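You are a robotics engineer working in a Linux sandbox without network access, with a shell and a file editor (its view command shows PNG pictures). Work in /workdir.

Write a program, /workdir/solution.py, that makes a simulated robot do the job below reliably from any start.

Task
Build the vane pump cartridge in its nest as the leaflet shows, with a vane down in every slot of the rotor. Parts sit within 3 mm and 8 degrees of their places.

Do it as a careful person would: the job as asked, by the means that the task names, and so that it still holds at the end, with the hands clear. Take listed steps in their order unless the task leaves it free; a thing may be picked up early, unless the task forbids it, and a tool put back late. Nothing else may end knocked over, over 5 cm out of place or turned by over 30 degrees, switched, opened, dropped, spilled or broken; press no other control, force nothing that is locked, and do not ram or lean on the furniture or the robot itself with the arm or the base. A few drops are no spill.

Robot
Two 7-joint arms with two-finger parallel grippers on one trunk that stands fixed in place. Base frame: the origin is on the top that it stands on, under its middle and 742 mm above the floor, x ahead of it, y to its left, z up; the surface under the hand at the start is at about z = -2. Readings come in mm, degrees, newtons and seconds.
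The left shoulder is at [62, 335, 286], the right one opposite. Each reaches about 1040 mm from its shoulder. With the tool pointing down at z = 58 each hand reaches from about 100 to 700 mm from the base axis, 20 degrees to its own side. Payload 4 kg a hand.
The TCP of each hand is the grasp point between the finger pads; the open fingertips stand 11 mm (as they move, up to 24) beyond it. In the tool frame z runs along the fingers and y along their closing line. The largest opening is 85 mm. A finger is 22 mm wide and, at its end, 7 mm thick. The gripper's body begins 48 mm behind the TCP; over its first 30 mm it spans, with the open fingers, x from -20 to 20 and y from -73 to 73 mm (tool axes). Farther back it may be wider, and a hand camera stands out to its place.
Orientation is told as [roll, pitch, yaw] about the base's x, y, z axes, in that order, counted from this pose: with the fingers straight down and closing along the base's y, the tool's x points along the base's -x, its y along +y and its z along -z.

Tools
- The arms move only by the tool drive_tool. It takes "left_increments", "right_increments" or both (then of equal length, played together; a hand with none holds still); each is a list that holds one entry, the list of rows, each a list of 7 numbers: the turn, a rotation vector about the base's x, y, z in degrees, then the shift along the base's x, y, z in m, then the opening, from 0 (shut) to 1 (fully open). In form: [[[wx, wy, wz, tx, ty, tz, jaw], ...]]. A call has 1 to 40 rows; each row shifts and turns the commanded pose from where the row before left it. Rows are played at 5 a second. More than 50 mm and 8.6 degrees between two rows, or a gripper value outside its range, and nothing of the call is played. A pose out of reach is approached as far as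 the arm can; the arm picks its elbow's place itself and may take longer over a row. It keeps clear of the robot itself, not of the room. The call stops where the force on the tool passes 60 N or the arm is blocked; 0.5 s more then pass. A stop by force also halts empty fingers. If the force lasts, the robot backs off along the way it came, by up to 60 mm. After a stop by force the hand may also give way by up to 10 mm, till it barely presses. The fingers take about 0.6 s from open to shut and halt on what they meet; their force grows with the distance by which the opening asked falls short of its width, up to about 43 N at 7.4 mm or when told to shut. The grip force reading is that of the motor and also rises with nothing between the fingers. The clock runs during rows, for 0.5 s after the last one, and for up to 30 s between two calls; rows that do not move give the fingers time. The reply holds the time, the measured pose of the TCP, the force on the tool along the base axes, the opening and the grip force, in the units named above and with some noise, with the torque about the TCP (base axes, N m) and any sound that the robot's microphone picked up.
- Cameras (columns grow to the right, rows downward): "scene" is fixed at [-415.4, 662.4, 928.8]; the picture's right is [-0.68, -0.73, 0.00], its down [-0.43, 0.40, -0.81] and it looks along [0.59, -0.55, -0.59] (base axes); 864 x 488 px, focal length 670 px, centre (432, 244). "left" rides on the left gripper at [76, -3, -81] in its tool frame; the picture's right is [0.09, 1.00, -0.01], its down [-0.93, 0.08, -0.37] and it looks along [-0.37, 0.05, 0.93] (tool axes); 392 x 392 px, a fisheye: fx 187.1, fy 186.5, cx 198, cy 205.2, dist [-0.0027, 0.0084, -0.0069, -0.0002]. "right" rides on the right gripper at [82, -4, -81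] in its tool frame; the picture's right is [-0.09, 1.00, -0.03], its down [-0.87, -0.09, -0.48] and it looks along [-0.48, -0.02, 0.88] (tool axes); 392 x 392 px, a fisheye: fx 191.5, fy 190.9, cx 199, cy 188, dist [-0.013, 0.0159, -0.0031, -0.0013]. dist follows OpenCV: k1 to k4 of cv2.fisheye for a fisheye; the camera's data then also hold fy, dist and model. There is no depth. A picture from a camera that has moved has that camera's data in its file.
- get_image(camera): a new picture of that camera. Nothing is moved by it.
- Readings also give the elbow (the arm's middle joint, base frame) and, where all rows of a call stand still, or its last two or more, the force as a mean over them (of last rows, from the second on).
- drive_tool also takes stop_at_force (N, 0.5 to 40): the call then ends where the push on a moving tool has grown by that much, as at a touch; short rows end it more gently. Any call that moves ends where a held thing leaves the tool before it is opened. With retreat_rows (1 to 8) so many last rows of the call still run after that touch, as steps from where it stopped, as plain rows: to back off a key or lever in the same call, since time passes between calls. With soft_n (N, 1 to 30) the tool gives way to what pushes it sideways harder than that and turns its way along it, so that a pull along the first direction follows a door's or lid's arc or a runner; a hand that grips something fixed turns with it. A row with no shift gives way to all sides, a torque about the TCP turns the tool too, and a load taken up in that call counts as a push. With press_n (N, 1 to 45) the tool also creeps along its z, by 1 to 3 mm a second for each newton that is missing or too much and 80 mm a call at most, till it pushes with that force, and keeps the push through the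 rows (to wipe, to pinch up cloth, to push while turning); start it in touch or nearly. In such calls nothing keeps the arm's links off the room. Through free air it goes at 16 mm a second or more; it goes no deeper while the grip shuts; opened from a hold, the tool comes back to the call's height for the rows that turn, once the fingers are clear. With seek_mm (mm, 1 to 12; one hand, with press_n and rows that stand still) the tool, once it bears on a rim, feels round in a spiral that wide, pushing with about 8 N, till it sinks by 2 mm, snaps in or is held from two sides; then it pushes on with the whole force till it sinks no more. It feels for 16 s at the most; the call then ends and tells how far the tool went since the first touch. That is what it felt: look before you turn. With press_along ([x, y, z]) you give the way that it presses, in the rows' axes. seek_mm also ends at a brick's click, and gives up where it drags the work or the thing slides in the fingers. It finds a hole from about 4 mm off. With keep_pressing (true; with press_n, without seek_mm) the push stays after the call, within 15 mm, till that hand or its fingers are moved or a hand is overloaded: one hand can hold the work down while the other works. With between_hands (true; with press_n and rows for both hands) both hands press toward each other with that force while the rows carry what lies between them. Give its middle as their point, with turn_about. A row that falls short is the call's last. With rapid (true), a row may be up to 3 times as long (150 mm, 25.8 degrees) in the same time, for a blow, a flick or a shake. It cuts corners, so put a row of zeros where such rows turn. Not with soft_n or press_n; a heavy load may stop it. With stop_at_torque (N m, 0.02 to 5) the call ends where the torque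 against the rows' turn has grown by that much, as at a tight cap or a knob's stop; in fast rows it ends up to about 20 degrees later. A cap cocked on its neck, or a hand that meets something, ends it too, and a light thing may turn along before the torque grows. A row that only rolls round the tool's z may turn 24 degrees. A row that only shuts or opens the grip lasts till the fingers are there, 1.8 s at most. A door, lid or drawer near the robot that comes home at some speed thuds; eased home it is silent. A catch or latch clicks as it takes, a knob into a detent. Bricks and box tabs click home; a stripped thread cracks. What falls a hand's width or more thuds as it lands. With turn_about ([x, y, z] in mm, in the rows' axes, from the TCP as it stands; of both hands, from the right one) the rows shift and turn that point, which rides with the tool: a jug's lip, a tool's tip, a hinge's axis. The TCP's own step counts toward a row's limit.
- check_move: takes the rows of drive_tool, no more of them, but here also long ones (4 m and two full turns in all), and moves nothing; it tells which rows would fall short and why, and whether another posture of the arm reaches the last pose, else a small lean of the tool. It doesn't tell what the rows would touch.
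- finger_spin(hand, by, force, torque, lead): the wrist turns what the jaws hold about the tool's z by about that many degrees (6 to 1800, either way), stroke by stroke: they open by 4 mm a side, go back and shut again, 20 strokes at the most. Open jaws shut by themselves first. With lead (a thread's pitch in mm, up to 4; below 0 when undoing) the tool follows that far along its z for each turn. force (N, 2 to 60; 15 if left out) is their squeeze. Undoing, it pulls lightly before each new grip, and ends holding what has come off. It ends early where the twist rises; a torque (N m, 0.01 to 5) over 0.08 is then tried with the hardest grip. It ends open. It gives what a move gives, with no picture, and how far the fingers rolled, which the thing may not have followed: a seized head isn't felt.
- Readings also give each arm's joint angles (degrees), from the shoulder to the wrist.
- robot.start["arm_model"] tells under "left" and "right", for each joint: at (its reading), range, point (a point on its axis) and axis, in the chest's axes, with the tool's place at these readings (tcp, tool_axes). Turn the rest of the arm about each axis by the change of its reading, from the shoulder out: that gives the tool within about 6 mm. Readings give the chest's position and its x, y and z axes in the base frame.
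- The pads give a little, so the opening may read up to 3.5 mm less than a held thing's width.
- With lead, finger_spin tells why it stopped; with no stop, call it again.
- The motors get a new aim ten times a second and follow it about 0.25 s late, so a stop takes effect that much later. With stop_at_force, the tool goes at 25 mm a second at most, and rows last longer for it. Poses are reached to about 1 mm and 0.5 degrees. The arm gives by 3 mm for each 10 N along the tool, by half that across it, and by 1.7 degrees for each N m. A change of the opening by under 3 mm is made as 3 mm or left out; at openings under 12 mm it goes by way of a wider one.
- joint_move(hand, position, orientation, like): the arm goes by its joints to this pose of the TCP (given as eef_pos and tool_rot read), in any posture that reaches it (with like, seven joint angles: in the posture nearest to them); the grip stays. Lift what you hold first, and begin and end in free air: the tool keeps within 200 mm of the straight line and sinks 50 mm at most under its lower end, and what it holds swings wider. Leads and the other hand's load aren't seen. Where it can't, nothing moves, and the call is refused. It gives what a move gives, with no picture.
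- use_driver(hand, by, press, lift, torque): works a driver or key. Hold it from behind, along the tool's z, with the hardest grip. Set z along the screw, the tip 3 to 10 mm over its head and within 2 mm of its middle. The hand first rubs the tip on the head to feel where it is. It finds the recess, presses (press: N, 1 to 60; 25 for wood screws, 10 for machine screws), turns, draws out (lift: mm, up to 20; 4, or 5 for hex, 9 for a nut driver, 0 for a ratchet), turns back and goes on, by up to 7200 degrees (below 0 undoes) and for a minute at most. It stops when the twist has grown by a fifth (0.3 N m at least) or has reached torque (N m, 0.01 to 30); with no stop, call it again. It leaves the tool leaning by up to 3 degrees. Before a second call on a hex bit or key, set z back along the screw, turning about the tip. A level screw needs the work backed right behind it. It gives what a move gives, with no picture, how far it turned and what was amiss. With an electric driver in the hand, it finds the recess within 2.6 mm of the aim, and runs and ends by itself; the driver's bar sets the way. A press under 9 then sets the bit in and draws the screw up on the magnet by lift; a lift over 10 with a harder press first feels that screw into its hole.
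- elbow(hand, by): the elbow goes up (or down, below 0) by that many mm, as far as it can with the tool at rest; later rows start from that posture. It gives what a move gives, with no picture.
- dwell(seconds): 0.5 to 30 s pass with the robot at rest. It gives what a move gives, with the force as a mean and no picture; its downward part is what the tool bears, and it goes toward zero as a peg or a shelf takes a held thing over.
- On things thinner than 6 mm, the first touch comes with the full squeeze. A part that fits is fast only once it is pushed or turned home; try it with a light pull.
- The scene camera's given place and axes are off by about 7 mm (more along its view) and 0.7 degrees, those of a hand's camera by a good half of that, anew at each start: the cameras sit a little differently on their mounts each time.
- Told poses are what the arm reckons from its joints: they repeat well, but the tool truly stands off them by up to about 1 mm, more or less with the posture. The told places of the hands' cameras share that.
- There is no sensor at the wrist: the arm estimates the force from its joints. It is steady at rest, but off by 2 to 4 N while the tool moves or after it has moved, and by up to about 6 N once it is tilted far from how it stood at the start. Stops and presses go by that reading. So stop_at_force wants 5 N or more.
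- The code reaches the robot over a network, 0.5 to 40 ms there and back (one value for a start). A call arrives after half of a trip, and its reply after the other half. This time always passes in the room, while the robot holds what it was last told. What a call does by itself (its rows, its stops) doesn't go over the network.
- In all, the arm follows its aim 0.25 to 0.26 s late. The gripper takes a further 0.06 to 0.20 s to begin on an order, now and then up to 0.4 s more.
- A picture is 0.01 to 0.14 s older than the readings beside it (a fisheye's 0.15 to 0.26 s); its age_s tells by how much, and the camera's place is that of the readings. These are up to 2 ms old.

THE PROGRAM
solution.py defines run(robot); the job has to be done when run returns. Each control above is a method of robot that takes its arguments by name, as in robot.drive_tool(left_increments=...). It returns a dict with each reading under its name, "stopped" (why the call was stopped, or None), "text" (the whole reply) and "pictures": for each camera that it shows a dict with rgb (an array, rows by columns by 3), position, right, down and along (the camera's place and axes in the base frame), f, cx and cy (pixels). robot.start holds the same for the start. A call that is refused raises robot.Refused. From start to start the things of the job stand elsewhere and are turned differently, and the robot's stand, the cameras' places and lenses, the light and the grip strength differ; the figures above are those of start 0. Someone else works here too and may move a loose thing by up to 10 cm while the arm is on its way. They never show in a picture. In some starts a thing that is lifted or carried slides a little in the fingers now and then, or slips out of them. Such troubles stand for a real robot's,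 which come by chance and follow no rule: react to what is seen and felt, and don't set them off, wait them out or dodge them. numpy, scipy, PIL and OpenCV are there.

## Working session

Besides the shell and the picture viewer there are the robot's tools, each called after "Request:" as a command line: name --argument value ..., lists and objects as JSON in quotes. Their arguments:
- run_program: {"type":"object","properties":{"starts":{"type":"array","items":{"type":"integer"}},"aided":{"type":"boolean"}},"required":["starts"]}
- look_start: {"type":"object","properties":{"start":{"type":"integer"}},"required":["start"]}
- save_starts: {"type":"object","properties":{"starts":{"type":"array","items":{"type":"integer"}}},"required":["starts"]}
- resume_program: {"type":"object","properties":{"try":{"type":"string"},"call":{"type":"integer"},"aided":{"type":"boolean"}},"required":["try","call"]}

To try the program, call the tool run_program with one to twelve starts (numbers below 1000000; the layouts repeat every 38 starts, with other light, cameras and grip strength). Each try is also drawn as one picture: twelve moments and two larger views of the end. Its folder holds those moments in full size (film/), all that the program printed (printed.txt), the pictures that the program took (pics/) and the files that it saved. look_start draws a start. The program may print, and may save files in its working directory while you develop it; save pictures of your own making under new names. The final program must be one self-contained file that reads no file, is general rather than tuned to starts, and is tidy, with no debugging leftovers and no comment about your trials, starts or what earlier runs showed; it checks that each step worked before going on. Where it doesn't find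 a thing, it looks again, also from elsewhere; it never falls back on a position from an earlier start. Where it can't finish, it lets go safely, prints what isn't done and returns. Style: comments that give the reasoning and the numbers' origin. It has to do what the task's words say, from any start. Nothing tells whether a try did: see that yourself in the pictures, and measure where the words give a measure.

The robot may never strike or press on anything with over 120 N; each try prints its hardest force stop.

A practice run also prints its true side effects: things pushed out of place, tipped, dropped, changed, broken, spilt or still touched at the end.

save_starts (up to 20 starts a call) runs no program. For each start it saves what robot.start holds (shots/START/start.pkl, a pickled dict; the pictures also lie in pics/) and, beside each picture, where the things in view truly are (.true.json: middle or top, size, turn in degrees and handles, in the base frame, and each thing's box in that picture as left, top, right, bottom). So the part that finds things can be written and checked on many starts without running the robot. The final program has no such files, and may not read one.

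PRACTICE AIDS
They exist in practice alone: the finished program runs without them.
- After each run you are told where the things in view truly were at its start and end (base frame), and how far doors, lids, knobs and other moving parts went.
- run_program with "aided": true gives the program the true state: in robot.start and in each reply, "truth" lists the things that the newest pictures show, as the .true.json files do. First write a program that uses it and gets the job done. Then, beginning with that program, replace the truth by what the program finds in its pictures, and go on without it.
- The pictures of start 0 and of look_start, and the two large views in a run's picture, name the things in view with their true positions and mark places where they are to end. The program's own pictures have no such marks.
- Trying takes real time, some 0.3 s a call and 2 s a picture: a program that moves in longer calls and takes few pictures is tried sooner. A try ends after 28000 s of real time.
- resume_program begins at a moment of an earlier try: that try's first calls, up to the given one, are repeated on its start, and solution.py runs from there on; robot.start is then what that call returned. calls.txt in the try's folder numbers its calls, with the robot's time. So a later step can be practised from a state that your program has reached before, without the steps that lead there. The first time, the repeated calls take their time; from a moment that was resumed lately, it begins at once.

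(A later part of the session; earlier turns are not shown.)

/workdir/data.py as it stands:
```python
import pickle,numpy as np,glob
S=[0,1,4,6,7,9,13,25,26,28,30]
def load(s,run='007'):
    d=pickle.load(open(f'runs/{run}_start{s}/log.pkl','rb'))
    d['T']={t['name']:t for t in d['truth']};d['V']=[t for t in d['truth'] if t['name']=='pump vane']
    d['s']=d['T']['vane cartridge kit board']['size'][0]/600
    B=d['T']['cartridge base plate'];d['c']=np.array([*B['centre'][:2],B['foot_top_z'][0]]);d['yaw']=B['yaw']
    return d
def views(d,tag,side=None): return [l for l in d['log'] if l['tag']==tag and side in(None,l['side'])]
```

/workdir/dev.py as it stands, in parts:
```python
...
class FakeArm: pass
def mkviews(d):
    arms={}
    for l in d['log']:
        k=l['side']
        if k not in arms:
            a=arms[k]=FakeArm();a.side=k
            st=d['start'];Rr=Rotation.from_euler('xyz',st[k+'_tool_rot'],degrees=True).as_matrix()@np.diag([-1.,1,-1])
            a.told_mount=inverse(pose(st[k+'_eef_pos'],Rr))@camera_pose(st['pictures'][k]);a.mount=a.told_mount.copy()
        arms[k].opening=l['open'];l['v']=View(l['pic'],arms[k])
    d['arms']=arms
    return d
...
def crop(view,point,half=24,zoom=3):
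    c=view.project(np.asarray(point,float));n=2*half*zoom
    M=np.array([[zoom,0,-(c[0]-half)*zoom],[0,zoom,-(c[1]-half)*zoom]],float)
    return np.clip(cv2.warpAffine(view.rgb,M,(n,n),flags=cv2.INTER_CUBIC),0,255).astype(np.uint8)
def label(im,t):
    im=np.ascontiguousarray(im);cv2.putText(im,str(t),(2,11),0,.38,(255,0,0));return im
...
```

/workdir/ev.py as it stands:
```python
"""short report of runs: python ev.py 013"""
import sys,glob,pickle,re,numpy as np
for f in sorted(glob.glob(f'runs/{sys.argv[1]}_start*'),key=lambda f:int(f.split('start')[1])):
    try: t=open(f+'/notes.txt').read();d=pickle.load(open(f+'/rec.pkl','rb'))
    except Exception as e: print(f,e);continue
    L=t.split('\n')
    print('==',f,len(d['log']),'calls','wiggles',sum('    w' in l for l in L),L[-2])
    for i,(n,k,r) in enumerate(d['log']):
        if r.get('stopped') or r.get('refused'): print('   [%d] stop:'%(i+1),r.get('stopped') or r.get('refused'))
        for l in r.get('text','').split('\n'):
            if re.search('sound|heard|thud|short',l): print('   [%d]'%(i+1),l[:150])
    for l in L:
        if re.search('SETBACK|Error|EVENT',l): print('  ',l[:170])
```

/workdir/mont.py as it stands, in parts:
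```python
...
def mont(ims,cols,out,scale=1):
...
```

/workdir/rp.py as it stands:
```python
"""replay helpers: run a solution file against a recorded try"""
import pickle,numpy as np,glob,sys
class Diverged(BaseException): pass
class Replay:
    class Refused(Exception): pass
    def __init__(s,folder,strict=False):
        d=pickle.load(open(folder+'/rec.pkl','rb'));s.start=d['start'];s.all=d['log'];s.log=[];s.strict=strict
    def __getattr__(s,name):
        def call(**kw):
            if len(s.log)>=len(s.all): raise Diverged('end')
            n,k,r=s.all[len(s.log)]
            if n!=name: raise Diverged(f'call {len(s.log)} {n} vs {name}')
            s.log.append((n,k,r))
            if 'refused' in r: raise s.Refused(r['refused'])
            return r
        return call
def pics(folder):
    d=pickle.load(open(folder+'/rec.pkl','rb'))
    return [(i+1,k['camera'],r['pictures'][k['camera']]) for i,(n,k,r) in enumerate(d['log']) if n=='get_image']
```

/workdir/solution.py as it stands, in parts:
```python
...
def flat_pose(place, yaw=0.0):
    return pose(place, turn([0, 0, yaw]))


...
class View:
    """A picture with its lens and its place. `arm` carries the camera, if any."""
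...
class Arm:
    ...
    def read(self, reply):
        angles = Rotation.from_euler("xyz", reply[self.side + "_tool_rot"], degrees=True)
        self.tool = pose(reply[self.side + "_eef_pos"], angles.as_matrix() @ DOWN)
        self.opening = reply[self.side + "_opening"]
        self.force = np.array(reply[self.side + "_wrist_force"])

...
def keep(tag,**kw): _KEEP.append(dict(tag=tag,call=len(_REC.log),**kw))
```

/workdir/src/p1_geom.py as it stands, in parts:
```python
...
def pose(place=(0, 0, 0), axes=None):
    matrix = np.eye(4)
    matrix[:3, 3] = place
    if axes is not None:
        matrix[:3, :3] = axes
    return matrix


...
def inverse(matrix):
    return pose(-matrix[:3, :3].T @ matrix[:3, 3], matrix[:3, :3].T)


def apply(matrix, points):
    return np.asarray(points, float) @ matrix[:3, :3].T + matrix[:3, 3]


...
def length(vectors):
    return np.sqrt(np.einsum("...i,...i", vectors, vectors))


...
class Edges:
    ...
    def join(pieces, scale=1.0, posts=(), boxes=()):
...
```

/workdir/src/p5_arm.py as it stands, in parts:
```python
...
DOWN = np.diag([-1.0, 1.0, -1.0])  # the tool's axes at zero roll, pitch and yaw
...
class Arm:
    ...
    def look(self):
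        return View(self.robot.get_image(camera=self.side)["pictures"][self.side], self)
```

Request:
run_program --starts '[39,44,45,47,51,63,64,66]' --aided true

```text
start 39: the program ran to its end; ended at 396 s after 357 calls; force stops 0; side effects: vc vane7 is still touched; picture: runs/013_start39/film.png
truly, at the start (base frame, mm): slotted rotor middle [266.0, 64.0, 19.0], turned 120.0 degrees; cam ring middle [351.0, 144.0, 19.0], turned 83.0 degrees; pump vane middle [311.0, -115.0, 19.0], turned 6.0 degrees; pump vane middle [316.0, -164.0, 19.0], turned 6.0 degrees; pump vane middle [297.0, -215.0, 19.0], turned -169.0 degrees; pump vane middle [328.0, -261.0, 21.0], turned 7.0 degrees; pump vane middle [396.0, -107.0, 19.0], turned 5.0 degrees; pump vane middle [401.0, -156.0, 19.0], turned 6.0 degrees; pump vane middle [406.0, -204.0, 19.0], turned 6.0 degrees; pump vane middle [414.0, -253.0, 23.0], turned 9.0 degrees; top port plate middle [456.0, 151.0, 19.0], turned 168.0 degrees; cartridge base plate middle [385.0, 11.0, 37.0], turned -84.0 degrees; vane cartridge leaflet middle [664.0, 196.0, 126.0], turned -88.0 degrees; vane cartridge kit board middle [336.0, 7.0, 5.0], turned -84.0 degrees
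truly, at the end (base frame, mm): slotted rotor middle [385.0, 11.0, 36.0], turned -174.0 degrees; cam ring middle [385.0, 11.0, 37.0], turned 96.0 degrees; pump vane middle [393.0, -3.0, 36.0], turned 118.0 degrees; pump vane middle [370.0, 3.0, 36.0], turned 29.0 degrees; pump vane middle [401.0, 6.0, 36.0], turned 163.0 degrees; pump vane middle [400.0, 19.0, 36.0], turned 28.0 degrees; pump vane middle [378.0, 25.0, 36.0], turned 118.0 degrees; pump vane middle [368.0, 16.0, 36.0], turned -16.0 degrees; pump vane middle [390.0, 26.0, 36.0], turned 73.0 degrees; pump vane middle [377.0, -14.0, 62.0], turned 74.0 degrees; top port plate middle [456.0, 151.0, 19.0], turned 168.0 degrees; cartridge base plate middle [385.0, 11.0, 37.0], turned -84.0 degrees; vane cartridge kit board middle [336.0, 7.0, 5.0], turned -84.0 degrees; vane cartridge leaflet middle [664.0, 196.0, 126.0], turned -88.0 degrees; grey tray middle [604.0, 637.0, 177.0], turned -84.0 degrees; blue works t-shirt middle [777.0, -173.0, 32.0], its own corners (two of the hem, then the upper outer ends) [[734.0, -298.0, -5.0], [758.0, -219.0, -5.0], [845.0, -185.0, -6.0], [656.0, -253.0, -6.0]], the middle of its top edge [787.0, -52.0, -5.0], 14% lying open
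EXC Traceback (most recent call last):
  File "solution.py", line 1371, in run
    _run(_REC)
    ~~~~^^^^^^
  File "solution.py", line 1340, in run
    step(bench, what)
    ~~~~^^^^^^^^^^^^^
  File "solution.py", line 1322, in fit_vane
    raise RuntimeError('vane not in')
RuntimeError: vane not in

start 44: the program ran to its end; ended at 382 s after 350 calls; force stops 0; side effects: none; picture: runs/013_start44/film.png
truly, at the start (base frame, mm): slotted rotor middle [361.0, -708.0, 20.0], turned -18.0 degrees; cam ring middle [377.0, -556.0, 20.0], turned 36.0 degrees; pump vane middle [661.0, -449.0, 20.0], turned 140.0 degrees; pump vane middle [693.0, -412.0, 20.0], turned 140.0 degrees; pump vane middle [723.0, -376.0, 20.0], turned -40.0 degrees; pump vane middle [755.0, -338.0, 20.0], turned 140.0 degrees; pump vane middle [624.0, -396.0, 20.0], turned -44.0 degrees; pump vane middle [657.0, -319.0, 21.0], turned 141.0 degrees; pump vane middle [689.0, -283.0, 20.0], turned 140.0 degrees; top port plate middle [436.0, -456.0, 20.0], turned -58.0 degrees; blue works t-shirt middle [378.0, -74.0, 33.0], its own corners (two of the hem, then the upper outer ends) [[498.0, -19.0, -4.0], [425.0, -55.0, -4.0], [340.0, -17.0, -5.0], [520.0, -105.0, -5.0]], the middle of its top edge [285.0, -152.0, -4.0], 14% lying open; vane cartridge leaflet middle [209.0, -423.0, 127.0], turned 54.0 degrees; cartridge base plate middle [520.0, -484.0, 37.0], turned 50.0 degrees; vane cartridge kit board middle [556.0, -516.0, 6.0], turned 50.0 degrees
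truly, at the end (base frame, mm): slotted rotor middle [520.0, -484.0, 37.0], turned 139.0 degrees; cam ring middle [520.0, -485.0, 37.0], turned 49.0 degrees; pump vane middle [755.0, -338.0, 20.0], turned 140.0 degrees; top port plate middle [436.0, -456.0, 20.0], turned -58.0 degrees; vane cartridge kit board middle [556.0, -516.0, 6.0], turned 50.0 degrees; cartridge base plate middle [520.0, -485.0, 37.0], turned 50.0 degrees; blue works t-shirt middle [378.0, -74.0, 33.0], its own corners (two of the hem, then the upper outer ends) [[498.0, -19.0, -4.0], [425.0, -55.0, -4.0], [340.0, -17.0, -5.0], [520.0, -105.0, -5.0]], the middle of its top edge [285.0, -152.0, -4.0], 14% lying open
EXC Traceback (most recent call last):
  File "solution.py", line 1371, in run
    _run(_REC)
    ~~~~^^^^^^
  File "solution.py", line 1345, in run
    raise RuntimeError('gave up')
RuntimeError: gave up

start 45: the program ran to its end; ended at 413 s after 351 calls; force stops 0; side effects: none; picture: runs/013_start45/film.png
truly, at the start (base frame, mm): slotted rotor middle [253.0, 241.0, 21.0], turned -69.0 degrees; cam ring middle [335.0, 79.0, 21.0], turned 44.0 degrees; pump vane middle [255.0, -127.0, 21.0], turned 5.0 degrees; pump vane middle [233.0, -164.0, 21.0], turned -177.0 degrees; pump vane middle [236.0, -225.0, 21.0], turned -7.0 degrees; pump vane middle [311.0, -115.0, 21.0], turned 164.0 degrees; pump vane middle [334.0, -170.0, 21.0], turned -180.0 degrees; pump vane middle [316.0, -205.0, 21.0], turned 175.0 degrees; top port plate middle [411.0, -72.0, 21.0], turned 13.0 degrees; blue works t-shirt middle [711.0, -238.0, 36.0], its own corners (two of the hem, then the upper outer ends) [[657.0, -359.0, -1.0], [688.0, -283.0, -1.0],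 [778.0, -257.0, -2.0], [584.0, -307.0, -2.0]], the middle of its top edge [732.0, -119.0, -1.0], 14% lying open; cartridge base plate middle [332.0, -20.0, 36.0], turned -89.0 degrees; vane cartridge leaflet middle [602.0, 117.0, 130.0], turned -90.0 degrees; vane cartridge kit board middle [288.0, -20.0, 8.0], turned -89.0 degrees
truly, at the end (base frame, mm): cam ring middle [332.0, -19.0, 36.0], turned 91.0 degrees; top port plate middle [332.0, -19.0, 60.0], turned -89.0 degrees; grey tray middle [611.0, 584.0, 181.0], turned -89.0 degrees

start 47: the program ran to its end; ended at 422 s after 365 calls; force stops 0; side effects: none; picture: runs/013_start47/film.png
truly, at the start (base frame, mm): slotted rotor middle [276.0, 161.0, 14.0], turned 130.0 degrees; cam ring middle [445.0, 100.0, 9.0], turned -67.0 degrees; pump vane middle [278.0, -90.0, 14.0], turned -174.0 degrees; pump vane middle [283.0, -133.0, 14.0], turned -172.0 degrees; pump vane middle [288.0, -175.0, 14.0], turned -173.0 degrees; pump vane middle [293.0, -218.0, 14.0], turned -176.0 degrees; pump vane middle [358.0, -124.0, 14.0], turned -173.0 degrees; pump vane middle [364.0, -166.0, 14.0], turned -173.0 degrees; pump vane middle [369.0, -209.0, 14.0], turned -173.0 degrees; top port plate middle [448.0, -36.0, 11.0], turned 15.0 degrees; vane cartridge leaflet middle [599.0, 210.0, 124.0], turned -88.0 degrees; cartridge base plate middle [341.0, 23.0, 29.0], turned -83.0 degrees; vane cartridge kit board middle [299.0, 18.0, 1.0], turned -83.0 degrees; blue works t-shirt middle [742.0, -154.0, 30.0], its own corners (two of the hem, then the upper outer ends) [[701.0, -280.0, -8.0], [724.0, -201.0, -7.0], [810.0, -166.0, -8.0], [623.0, -236.0, -8.0]], the middle of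 its top edge [750.0, -33.0, -7.0], 14% lying open
truly, at the end (base frame, mm): cam ring middle [341.0, 23.0, 29.0], turned -83.0 degrees; top port plate middle [341.0, 23.0, 52.0], turned 97.0 degrees; grey tray middle [556.0, 653.0, 173.0], turned -83.0 degrees; vane cartridge leaflet middle [599.0, 210.0, 124.0], turned -88.0 degrees

start 51: the program ran to its end; ended at 402 s after 349 calls; force stops 0; side effects: none; picture: runs/013_start51/film.png
truly, at the start (base frame, mm): slotted rotor middle [746.0, -175.0, 17.0], turned -89.0 degrees; cam ring middle [567.0, 12.0, 15.0], turned -162.0 degrees; top port plate middle [739.0, -81.0, 17.0], turned 29.0 degrees; vane cartridge leaflet middle [390.0, -140.0, 126.0], turned 97.0 degrees; blue works t-shirt middle [267.0, 233.0, 32.0], its own corners (two of the hem, then the upper outer ends) [[311.0, 357.0, -5.0], [286.0, 279.0, -5.0], [199.0, 245.0, -5.0], [388.0, 312.0, -5.0]], the middle of its top edge [257.0, 112.0, -5.0], 14% lying open; cartridge base plate middle [663.0, 47.0, 33.0], turned 96.0 degrees; vane cartridge kit board middle [707.0, 51.0, 4.0], turned 96.0 degrees
truly, at the end (base frame, mm): slotted rotor middle [663.0, 47.0, 33.0], turned 6.0 degrees; cam ring middle [663.0, 47.0, 33.0], turned -84.0 degrees; top port plate middle [739.0, -81.0, 17.0], turned 29.0 degrees; cartridge base plate middle [663.0, 47.0, 33.0], turned 95.0 degrees; vane cartridge kit board middle [707.0, 51.0, 4.0], turned 96.0 degrees; grey tray middle [437.0, -578.0, 177.0], turned 96.0 degrees; 46 mm guide ring middle [230.0, -518.0, 162.0], turned 96.0 degrees; vane cartridge leaflet middle [390.0, -140.0, 126.0], turned 97.0 degrees; 42 mm wiper ring middle [238.0, -597.0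, 157.0], turned -84.0 degrees; 36 mm rod seal middle [246.0, -677.0, 158.0], turned 96.0 degrees; 46 mm guide ring middle [96.0, -530.0, 162.0], turned 109.0 degrees; 42 mm wiper ring middle [105.0, -610.0, 157.0], turned -65.0 degrees; 46 mm guide ring middle [26.0, -535.0, 162.0], turned 75.0 degrees; cylinder spares box left side middle [704.0, -312.0, -245.0], turned to 0.0 degrees (shut 90.0, open 0.0); 36 mm rod seal middle [107.0, -688.0, 158.0], turned 91.0 degrees; cylinder spares box left front ear middle [811.0, -302.0, -245.0], turned to -0.0 degrees (shut 90.0, open 0.0)
truly, parts that move: cylinder spares box left side turns from 90 (shut) to 0 (open) degrees: 0 at the start, 0 to 0 on the way, 0 at the end; cylinder spares box left front ear turns from 90 (shut) to 0 (open) degrees: -0 at the start, -0 to -0 on the way, -0 at the end
EXC Traceback (most recent call last):
  File "solution.py", line 1371, in run
    _run(_REC)
    ~~~~^^^^^^
  File "solution.py", line 1345, in run
    raise RuntimeError('gave up')
RuntimeError: gave up

start 63: the program ran to its end; ended at 409 s after 353 calls; force stops 0; side effects: none; picture: runs/013_start63/film.png
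truly, at the start (base frame, mm): slotted rotor middle [322.0, 278.0, 15.0], turned -154.0 degrees; cam ring middle [439.0, 166.0, 15.0], turned -127.0 degrees; pump vane middle [285.0, -105.0, 14.0], turned 178.0 degrees; pump vane middle [244.0, -156.0, 14.0], turned -176.0 degrees; pump vane middle [261.0, -196.0, 14.0], turned 178.0 degrees; pump vane middle [282.0, -228.0, 14.0], turned 174.0 degrees; pump vane middle [343.0, -112.0, 14.0], turned 0.0 degrees; pump vane middle [359.0, -154.0, 14.0], turned 167.0 degrees; pump vane middle [317.0, -219.0, 14.0], turned -172.0 degrees; pump vane middle [316.0, -237.0, 14.0], turned 180.0 degrees; top port plate middle [439.0, 52.0, 15.0], turned 119.0 degrees; vane cartridge leaflet middle [639.0, 144.0, 124.0], turned -87.0 degrees; cartridge base plate middle [347.0, -6.0, 30.0], turned -92.0 degrees; vane cartridge kit board middle [304.0, -4.0, 2.0], turned -92.0 degrees; blue works t-shirt middle [714.0, -245.0, 30.0], its own corners (two of the hem, then the upper outer ends) [[653.0, -362.0, -7.0], [689.0, -288.0, -7.0], [780.0, -267.0, -8.0], [583.0, -307.0, -8.0]], the middle of its top edge [741.0, -126.0, -7.0], 14% lying open
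truly, at the end (base frame, mm): cam ring middle [347.0, -5.0, 30.0], turned -92.0 degrees; top port plate middle [348.0, -5.0, 53.0], turned 88.0 degrees; grey tray middle [659.0, 582.0, 175.0], turned -92.0 degrees

start 64: the program ran to its end; ended at 497 s after 441 calls; force stops 0; side effects: none; picture: runs/013_start64/film.png
truly, at the start (base frame, mm): slotted rotor middle [268.0, 99.0, 25.0], turned -69.0 degrees; cam ring middle [426.0, -26.0, 26.0], turned 168.0 degrees; pump vane middle [243.0, -145.0, 25.0], turned -3.0 degrees; pump vane middle [261.0, -180.0, 25.0], turned -171.0 degrees; pump vane middle [240.0, -242.0, 26.0], turned -2.0 degrees; pump vane middle [236.0, -289.0, 25.0], turned 177.0 degrees; pump vane middle [329.0, -149.0, 25.0], turned -3.0 degrees; pump vane middle [327.0, -197.0, 25.0], turned -3.0 degrees; pump vane middle [324.0, -246.0, 25.0], turned -2.0 degrees; pump vane middle [322.0, -294.0, 25.0], turned -3.0 degrees; top port plate middle [343.0, 148.0, 26.0], turned -82.0 degrees; vane cartridge leaflet middle [635.0, 114.0, 132.0], turned -96.0 degrees; cartridge base plate middle [335.0, -29.0, 43.0], turned -93.0 degrees; vane cartridge kit board middle [286.0, -27.0, 12.0], turned -93.0 degrees; blue works t-shirt middle [696.0, -269.0, 38.0], its own corners (two of the hem, then the upper outer ends) [[634.0, -386.0, 1.0], [670.0, -312.0, 1.0], [761.0, -292.0, 1.0], [564.0, -331.0, 1.0]], the middle of its top edge [723.0, -151.0, 1.0], 14% lying open
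truly, at the end (base frame, mm): cam ring middle [335.0, -28.0, 43.0], turned -94.0 degrees; top port plate middle [335.0, -28.0, 69.0], turned -93.0 degrees; grey tray middle [644.0, 557.0, 182.0], turned -93.0 degrees

start 66: the program ran to its end; ended at 420 s after 356 calls; force stops 0; side effects: none; picture: runs/013_start66/film.png
truly, at the start (base frame, mm): slotted rotor middle [404.0, 220.0, 21.0], turned 167.0 degrees; cam ring middle [370.0, 155.0, 21.0], turned 37.0 degrees; pump vane middle [277.0, -108.0, 21.0], turned -178.0 degrees; pump vane middle [279.0, -152.0, 21.0], turned -177.0 degrees; pump vane middle [281.0, -196.0, 21.0], turned 3.0 degrees; pump vane middle [283.0, -239.0, 21.0], turned -178.0 degrees; pump vane middle [355.0, -105.0, 21.0], turned -178.0 degrees; pump vane middle [357.0, -149.0, 21.0], turned -179.0 degrees; pump vane middle [359.0, -192.0, 21.0], turned -1.0 degrees; pump vane middle [361.0, -236.0, 21.0], turned -178.0 degrees; top port plate middle [424.0, 127.0, 21.0], turned -130.0 degrees; vane cartridge leaflet middle [636.0, 165.0, 130.0], turned -93.0 degrees; cartridge base plate middle [351.0, 2.0, 37.0], turned -88.0 degrees; vane cartridge kit board middle [307.0, 0.0, 8.0], turned -88.0 degrees; blue works t-shirt middle [736.0, -205.0, 36.0], its own corners (two of the hem, then the upper outer ends) [[685.0, -327.0, -1.0], [715.0, -250.0, -1.0], [803.0, -222.0, -1.0], [611.0, -278.0, -1.0]], the middle of its top edge [753.0, -85.0, -1.0], 14% lying open
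truly, at the end (base frame, mm): cam ring middle [351.0, 3.0, 37.0], turned 92.0 degrees; top port plate middle [351.0, 3.0, 60.0], turned 93.0 degrees; grey tray middle [611.0, 614.0, 179.0], turned -88.0 degrees
```

```bash
cd /workdir && python ev.py 013
```

```text
== runs/013_start39 357 calls wiggles 24 cpu 13
   [311] SETBACK no vane stands there
       raise RuntimeError('vane not in')
   RuntimeError: vane not in
== runs/013_start44 350 calls wiggles 1 cpu 12
   [149] stop: stopped in row 5 (right hand): the arm was blocked (upper arm on something outside); the commanded pose is now the measured one
   [150] SETBACK the fingers met something on their way down
   [319] SETBACK the fingers did not close on it
   [325] SETBACK no vane stands there
   [338] SETBACK the fingers did not close on it
   [344] SETBACK no vane stands there
   [350] SETBACK no vane stands there
       raise RuntimeError('gave up')
   RuntimeError: gave up
== runs/013_start45 351 calls wiggles 0 cpu 13
== runs/013_start47 365 calls wiggles 0 cpu 13
   [259] SETBACK the fingers did not close on it
== runs/013_start51 349 calls wiggles 0 cpu 17
   [333] SETBACK no arm reaches it
   [337] SETBACK no arm reaches it
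   [341] SETBACK no arm reaches it
   [345] SETBACK no arm reaches it
   [349] SETBACK no arm reaches it
       raise RuntimeError('gave up')
   RuntimeError: gave up
== runs/013_start63 353 calls wiggles 0 cpu 13
== runs/013_start64 441 calls wiggles 76 cpu 13
== runs/013_start66 356 calls wiggles 3 cpu 13
```

```bash
cd /workdir
cat > t.py <<'EOF'
import pickle,numpy as np
d=pickle.load(open('runs/013_start44/rec.pkl','rb'))
o=[]
for i,(n,k,r) in enumerate(d['log']):
    if 'stop_at_force' in k: print(i+1,r['right_eef_pos'],r['right_elbow'],r['right_joint angles'],r['right_wrist_force'],bool(r['stopped']))
EOF
python t.py; grep -v '  h \|  w ' runs/013_start44/notes.txt | sed -n '/\[30[0-9]\]/,/\[350/p' | cut -c1-150; echo; grep -v '  h \|  w ' runs/013_start39/notes.txt | grep 'vane' | cut -c1-330; grep -c . runs/013_start64/notes.txt;  grep -v '  w ' runs/013_start64/notes.txt | awk '{n=substr($1,2)+0; if(n-p>12) print prev "\n" $0; p=n; prev=$0}' | cut -c1-150; grep '\[25[0-9]\]' runs/013_start47/notes.txt
```

```text
25 [361.4, -706.1, 37.1] [322.0, -490.9, 573.1] [-30.5, 46.5, 33.3, 99.6, -34.5, 44.6, -26.8] [0.2, 0.3, -0.2] False
66 [377.7, -554.3, 35.5] [258.0, -479.0, 626.1] [-35.7, 36.1, -0.4, 117.3, 0.7, 26.5, 70.0] [0.7, 0.8, 0.0] False
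123 [689.2, -277.2, 49.0] [429.2, -235.9, 464.8] [15.1, 64.5, 22.8, 48.7, -15.3, 76.2, -44.8] [0.6, -1.1, -0.6] False
149 [758.5, -332.1, 66.8] [477.1, -307.2, 340.0] [4.4, 81.9, 64.4, 2.8, -56.9, 102.8, -42.5] [-0.1, 0.3, -0.6] True
160 [623.1, -355.4, 48.6] [400.1, -163.1, 468.9] [27.4, 63.4, 62.7, 81.2, -57.5, 70.4, 1.3] [0.6, -1.0, 0.5] False
186 [660.6, -443.3, 48.3] [442.0, -221.0, 424.0] [17.2, 70.0, 65.0, 63.4, -52.7, 78.0, -8.3] [-1.0, 0.0, 0.2] False
212 [720.4, -373.5, 49.4] [447.0, -229.2, 417.0] [15.9, 71.1, 60.8, 52.3, -56.9, 80.3, -8.3] [0.1, 0.6, 0.5] False
238 [626.8, -397.3, 48.2] [410.0, -208.0, 485.0] [20.5, 61.1, 56.2, 79.4, -52.0, 67.0, -2.1] [0.9, 0.9, 0.2] False
264 [660.2, -320.8, 49.0] [405.0, -174.0, 469.1] [25.6, 63.5, 55.8, 71.5, -51.7, 70.4, -12.6] [1.7, 1.1, 0.1] False
290 [695.5, -413.1, 48.9] [441.0, -250.0, 445.9] [13.0, 67.0, 54.2, 59.3, -50.6, 74.8, -7.6] [0.1, 0.6, 0.8] False
316 [620.8, -353.0, 47.5] [416.9, -322.0, 507.9] [2.3, 57.7, 28.7, 71.1, -42.2, 72.8, 86.3] [-0.2, 0.3, 0.5] False
335 [633.5, -372.2, 47.1] [403.0, -234.9, 511.0] [16.7, 57.0, 51.1, 88.1, -65.0, 62.7, 16.9] [-0.3, 1.1, 0.4] False
[306] grip right room 6.0 open 18 [-3.5   0.   29.77  0.    0.    0.  ]
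[312] vane 7 [  2.17  -4.     0.21 -20.69  -1.52  74.77] 0.25
[317] picked 0.0 2.79 [-0.36 -0.74  0.24] [ 0.8  1.3 -0.2]
[319] SETBACK the fingers did not close on it
[319] grip right room 6.0 open 18 [  3.5    0.    29.77   0.     0.   180.  ]
[325] vane 7 [-5.66  4.48  1.24  3.96 -4.87 29.76] 0.18
[325] SETBACK no vane stands there
[325] grip right room 6.0 open 18 [-3.5   0.   29.77  0.    0.    0.  ]
[331] vane 7 [ -0.09  -1.03  -0.23 -13.86  -2.19  16.31] 0.24
[336] picked 0.0 2.79 [-0.22  0.31  0.74] [-0.2  0.1  0.4]
[338] SETBACK the fingers did not close on it
[338] grip right room 6.0 open 18 [-3.5   0.   29.77  0.    0.    0.  ]
[344] vane 7 [  0.19   2.56   0.91  18.11  -4.7  -24.92] 0.17
[344] SETBACK no vane stands there
[344] grip right room 6.0 open 18 [-3.5   0.   29.77  0.    0.    0.  ]
[350] vane 7 [ 2.65  0.61 -0.36 18.11  6.06 23.16] 0.22

[123] vanes [(0.27, [117, -87]), (0.27, [214, -110]), (0.24, [262, -87]), (0.24, [216, 0]), (0.23, [117, 0]), (0.18, [47, 36]), (0.17, [167, -1]), (0.15, [167, -87]), (0.13, [84, -166]), (0.12, [266, 4]), (0.12, [38, -160]), (0.1, [219, 10]), (0.09, [169, -98]), (0.08, [281, -83])]
[129] vane 0 [0.9  0.39 0.83 0.44 0.65 1.1 ] 0.38
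[155] vane 1 [-0.2  -0.79  0.58  0.03  0.49  3.25] 0.54
[181] vane 2 [0.08 0.16 1.06 2.42 1.39 1.48] 0.4
[207] vane 3 [ 0.18 -0.1   1.16  1.82 -2.27  3.24] 0.35
[233] vane 4 [-0.12  0.03  0.99  1.93 -0.12  1.84] 0.39
[259] vane 5 [ 0.73  0.54  0.7   6.55 -0.88  4.54] 0.34
[285] vane 6 [ 1.02 -0.15  0.89  4.55  1.17  1.58] 0.37
[311] vane 7 [-2.47  2.91  0.25  6.04 10.85  6.83] 0.15
[311] SETBACK no vane stands there
[317] vane 7 [  3.43  -0.51  -0.01 -19.76   2.01  -4.47] 0.3
  File "solution.py", line 1322, in fit_vane
    raise RuntimeError('vane not in')
RuntimeError: vane not in
228

[14] calibrated left 0.79 0.96 [334.12 -29.33  11.67] -92.77 107.87
[104]   h -2 [ 0.11  0.22 -2.84] [ 0.8 -0.2  4.1]
[134] vanes [(0.3, [154, -66]), (0.29, [266, 0]), (0.28, [264, -86]), (0.26, [218, -86]), (0.23, [218, 0]), (0.21, [169, 0]), (0.2, [121, 0]), (0.2, [
[218]   h 21.89 [ 0.21 -2.   -2.69] [-0.9  2.1 10.3]
[237]   h 20.59 [ 0.1  -0.28  0.31] [ 0.7 -3.8  3.6]
[312]   h 23.89 [-1.28 -1.41 -2.86] [-1.5  1.4 13.1]
[330]   h 22.79 [-0.88 -0.47  1.14] [-0.1 -3.8  1.6]
[355]   h 23.89 [-0.14 -1.15 -2.88] [-2.   0.7 12. ]
[371]   h 22.79 [0.09 0.03 0.02] [ 0.1 -3.2  3.1]
[252] vane 5 [-1.39 -4.05  1.5   3.15  6.95  9.35] 0.26
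[257] picked 0.0 2.48 [0.08 0.23 0.26] [1.5 0.5 1.9]
[259] SETBACK the fingers did not close on it
[259] grip left room 6.0 open 18 [ -3.5    0.    28.37   0.     0.   180.  ]
```

View /workdir/runs/013_start44/film.png

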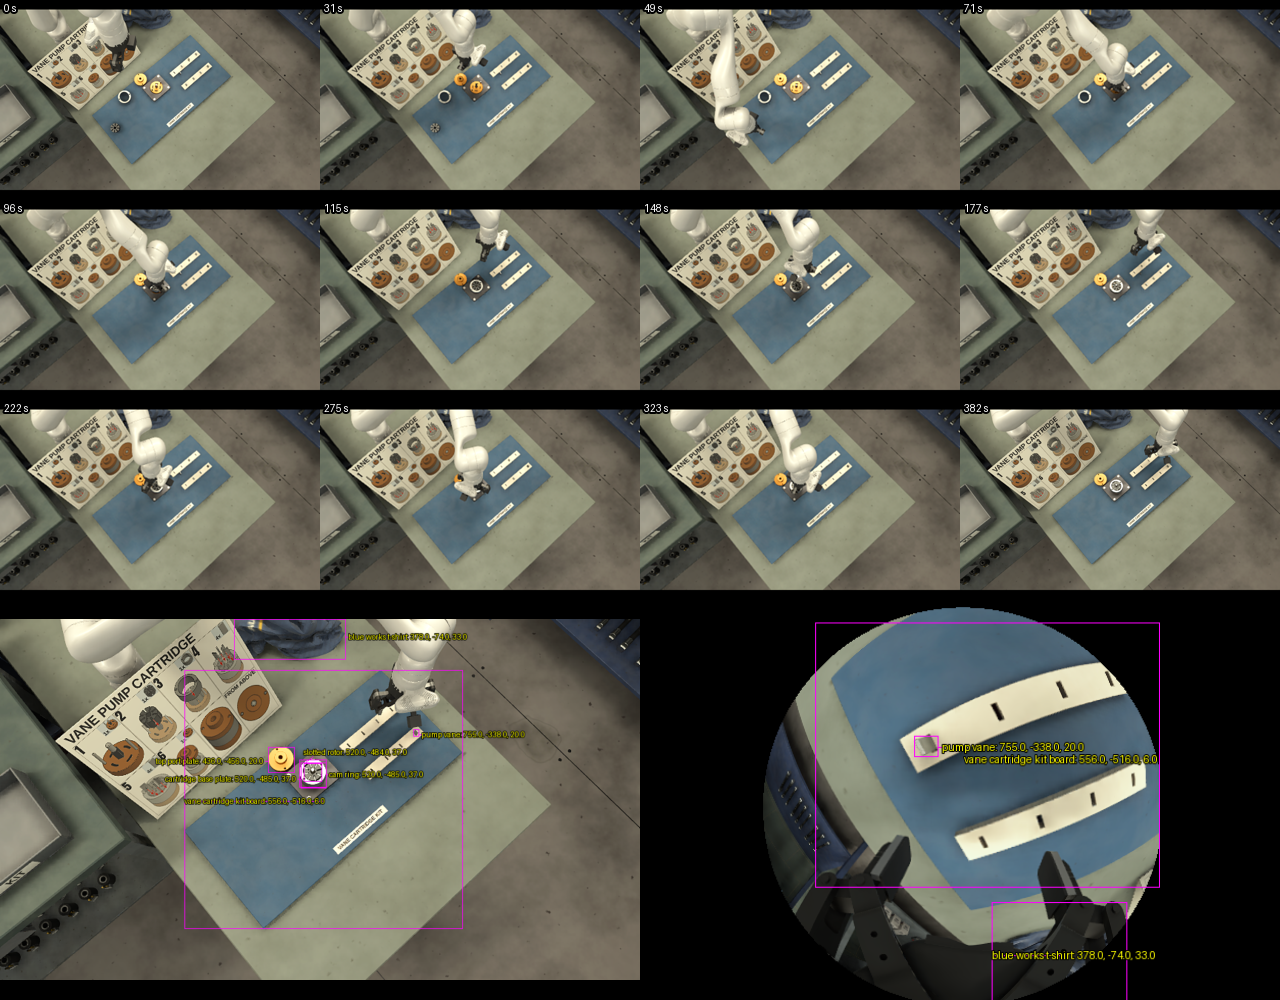

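```bash
cd /workdir && cat > inhand.py <<'EOF'
from dev import *
for f in sorted(glob.glob(f'runs/{sys.argv[1]}_start*')):
    d=pickle.load(open(f+'/rec.pkl','rb'));last=d['start'];o=[];seen={};moved=[]
    for i,(n,k,r) in enumerate(d['log']):
        if n!='get_image':
            if 'left_eef_pos' in r: last=r
            continue
        side=k['camera']
        if side=='scene': continue
        T=pose(last[side+'_eef_pos'],Rotation.from_euler('xyz',last[side+'_tool_rot'],degrees=True).as_matrix()@DOWN)
        for t in r['truth']:
            if 'centre' not in t or 'tilt' not in t: continue
            p=apply(inverse(T),t['centre'])
            if length(p-(0,0,25))<18 and last[side+'_gripper_force']>10: o.append('%d:%s(%.0f %.0f %.0f t%d)'%(i+1,t['name'][-4:],*p,t['tilt']))
            elif t['name'] in('slotted rotor','cam ring','top port plate','cartridge base plate','vane cartridge leaflet'):
                q=seen.get(t['name']);seen[t['name']]=t['centre']
                if q and length(np.subtract(q,t['centre']))>4 and abs(q[2]-t['centre'][2])<13: moved.append((i+1,t['name'],q,t['centre']))
    print(f[5:],' '.join(o).replace(':vane',''),'MOVED',moved)
EOF
python inhand.py 013
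```

```text
013_start39 39:otor(-0 -1 18 t0) 42:otor(0 0 18 t0) 79:ring(-0 -1 15 t0) 82:ring(-1 -0 14 t0) 136(3 -0 30 t1) 138(3 -0 29 t1) 162(-4 -0 30 t1) 164(-4 -0 30 t1) 188(-5 0 29 t1) 190(-4 -0 30 t1) 214(-5 -1 30 t2) 216(-5 -1 30 t2) 240(-5 0 30 t1) 242(-4 -0 30 t1) 266(3 -0 29 t6) 268(3 -0 30 t1) 292(3 -0 30 t2) 294(3 -0 30 t2) 324(-6 -1 29 t19) 326(-6 -1 28 t3) 357(-6 -1 29 t3) MOVED []
013_start44 27:otor(2 -0 17 t0) 30:otor(1 1 18 t0) 68:ring(-2 1 15 t0) 71:ring(-1 1 16 t0) 126(5 0 31 t8) 128(4 -1 30 t1) 163(4 -0 29 t1) 165(5 -0 29 t0) 189(3 -0 29 t7) 191(3 1 29 t1) 215(4 0 30 t0) 217(2 1 30 t0) 241(-3 1 29 t0) 243(-3 -1 28 t0) 267(-2 1 29 t1) 269(-2 0 29 t0) 293(-2 1 30 t1) 295(-3 2 29 t0) MOVED []
013_start45 39:otor(-0 -1 19 t0) 42:otor(-0 -0 19 t0) 77:ring(-0 -0 16 t0) 80:ring(0 -0 16 t0) 134(-3 -0 29 t1) 136(-3 -0 29 t1) 159(-4 -0 29 t0) 161(-3 -1 29 t0) 184(-3 -1 28 t1) 186(-3 -1 29 t1) 209(4 -0 27 t1) 211(4 -0 28 t1) 234(3 0 29 t1) 236(3 -0 29 t1) 259(3 -0 28 t0) 261(3 0 29 t0) 284(3 -0 29 t2) 286(3 -0 29 t1) 309(-3 -0 29 t1) 311(-4 -0 30 t1) 332:late(1 -1 27 t0) 335:late(-0 0 27 t0) MOVED []
013_start47 39:otor(0 1 19 t0) 42:otor(-1 0 20 t0) 77:ring(-1 0 18 t14) 80:ring(-1 0 18 t1) 134(-4 0 28 t0) 136(-3 -0 28 t1) 159(-3 -0 29 t0) 161(-4 -0 29 t0) 184(-4 -0 29 t0) 186(-4 0 28 t0) 209(4 -0 30 t0) 211(3 -0 30 t0) 234(4 -0 29 t1) 236(4 0 28 t0) 272(4 -1 29 t0) 274(4 -0 28 t0) 297(4 -0 28 t0) 299(4 0 28 t0) 322(-3 0 28 t1) 324(-3 -0 29 t0) 345:late(-0 -0 27 t22) 348:late(-0 -0 26 t1) MOVED []
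013_start51 39:otor(0 -0 18 t0) 42:otor(0 -1 18 t0) 83:ring(1 -0 16 t24) 86:ring(1 0 15 t1) 141(4 -0 28 t1) 143(3 -1 28 t0) 166(4 -1 29 t2) 168(3 -0 29 t5) 191(4 0 29 t1) 193(4 0 28 t0) 216(4 -1 30 t0) 218(3 1 29 t0) 241(-4 -1 30 t2) 243(-4 -1 29 t1) 266(-4 -1 30 t4) 268(-4 -0 30 t1) 291(-4 -1 29 t1) 293(-3 -0 29 t1) 316(2 -1 30 t1) 318(2 -0 29 t1) MOVED []
013_start63 39:otor(-0 0 20 t0) 42:otor(0 -1 20 t0) 77:ring(0 -0 17 t0) 80:ring(0 0 17 t0) 132(4 0 29 t0) 134(4 -0 29 t0) 157(-3 0 29 t2) 159(-3 -0 30 t6) 182(-3 0 29 t0) 184(-4 -0 30 t1) 234(3 0 30 t0) 236(2 -0 30 t0) 259(2 -0 30 t1) 261(2 1 30 t1) 284(4 0 29 t1) 286(3 -0 29 t0) 309(-3 -1 30 t0) 311(-4 1 30 t0) 333:late(0 0 26 t0) 336:late(-0 0 26 t0) MOVED []
013_start64 39:otor(1 -1 18 t0) 42:otor(1 0 18 t0) 79:ring(0 -0 14 t0) 82:ring(1 0 15 t0) 147(-3 1 29 t0) 149(-3 -0 30 t0) 173(-5 -1 28 t7) 175(-4 -0 28 t3) 210(-5 0 26 t2) 212(-3 -0 26 t2) 254(4 1 28 t0) 256(4 -0 28 t1) 280(5 0 27 t9) 282(5 -1 28 t1) 305(5 0 28 t8) 307(4 -0 28 t1) 348(5 0 28 t9) 350(4 -0 27 t1) 389(-2 -0 28 t0) 391(-3 -0 28 t1) 412:late(2 -0 24 t0) 415:late(2 -0 24 t0) MOVED []
013_start66 39:otor(-0 1 20 t0) 42:otor(-1 1 20 t0) 77:ring(1 0 17 t0) 80:ring(0 -0 17 t0) 134(-4 -0 29 t0) 136(-4 0 29 t0) 160(-5 -1 29 t0) 162(-4 -0 29 t0) 185(-4 1 30 t2) 187(-4 -0 29 t1) 210(3 -0 29 t3) 212(3 0 29 t5) 238(3 0 29 t5) 240(3 -0 29 t4) 264(3 -0 29 t0) 266(3 0 28 t0) 289(3 -1 29 t0) 291(3 0 29 t0) 314(-3 -0 29 t2) 316(-4 -0 29 t1) 337:late(-0 -0 27 t0) 340:late(-0 -0 27 t0) MOVED []
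```

```bash
cd /workdir && cat > extract.py <<'EOF'
"""python extract.py 013 : replay each try with its own solution.py, store keep() records in keep.pkl"""
import sys,glob,pickle,numpy as np
from rp import *
def conv(x,log):
    if isinstance(x,list): return [conv(y,log) for y in x]
    if type(x).__name__=='View':
        return dict(isview=1,rgb=x.rgb.astype(np.uint8),focal=x.focal,centre=x.centre,dist=x.dist,told=x.told,opening=x.opening,told_mount=x.arm.told_mount,mount=x.arm.mount,side=x.arm.side)
    if type(x).__name__=='Part': return x.name
    return x
for f in sorted(glob.glob(f'runs/{sys.argv[1]}_start*')):
    g={};exec(compile(open(f+'/solution.py').read(),'sol','exec'),g)
    R=g['_REC']=Replay(f)
    try: g['_run'](R)
    except BaseException as e: print(f,repr(e))
    out=[]
    for k in g['_KEEP']:
        k={a:conv(b,R.log) for a,b in k.items()}
        k['truth']=next((r.get('truth') for n,_,r in R.all[:k['call']][::-1] if n=='get_image'),None);k['run']=f[5:].replace('_start','/');out.append(k)
    pickle.dump(out,open(f+'/keep.pkl','wb'))
EOF
cat >> dev.py <<'EOF'
def _unconv(x):
    if isinstance(x,list): return [_unconv(y) for y in x]
    if isinstance(x,dict) and 'isview' in x:
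        a=FakeArm();a.told_mount=x['told_mount'];a.mount=x['mount'];a.opening=x['opening'];a.side=x['side'];T=x['told']
        return View(dict(rgb=x['rgb'],f=x['focal'][0],fy=x['focal'][1],cx=x['centre'][0],cy=x['centre'][1],dist=x['dist'],model='fisheye',position=T[:3,3],right=T[:3,0],down=T[:3,1],along=T[:3,2]),a)
    return x
def kept(runs,tag):
    for r in runs.split(','):
        for f in sorted(glob.glob(f'/workdir/runs/{r}*/keep.pkl')):
            for k in pickle.load(open(f,'rb')):
                if k['tag']==tag: yield {a:_unconv(b) for a,b in k.items()}
def nearest_truth(k,name,p):
    T=[t for t in k['truth'] if t['name']==name]
    return min(T,key=lambda t:length(np.subtract(t['centre'],p))) if T else None
EOF
(python extract.py 012; python extract.py 013) 2>&1 | tail; cat > t.py <<'EOF'
from dev import *
ims=[]
for k in kept('012,013','vane'):
    t=nearest_truth(k,'pump vane',k['place'][:3,3])
    if t is None: continue
    T=flat_pose(t['centre'],t['yaw']);e=(inverse(T)@k['place'])[:3,3]
    if length(e)<12 and (t['tilt']>9 or length(e[:2])>2 or k['run']=='013/47' and k['call']==252):
        print(k['run'],k['call'],e,t['tilt'],t['foot_top_z'],k['nest'][2,3])
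        for v in k['views']:
            ims.append(label(crop(v,t['centre'],22,4),'%s %d t%d'%(k['run'],k['call'],t['tilt'])))
mont(ims[:36],9,'v/a.png')
EOF
python t.py
```

```text
runs/013_start39 RuntimeError('vane not in')
runs/013_start44 RuntimeError('gave up')
runs/013_start51 RuntimeError('gave up')
013/39 317 [ 9.6  -3.47 -0.64] 7 [6.0, 32.0] 5.6678619567494986
```

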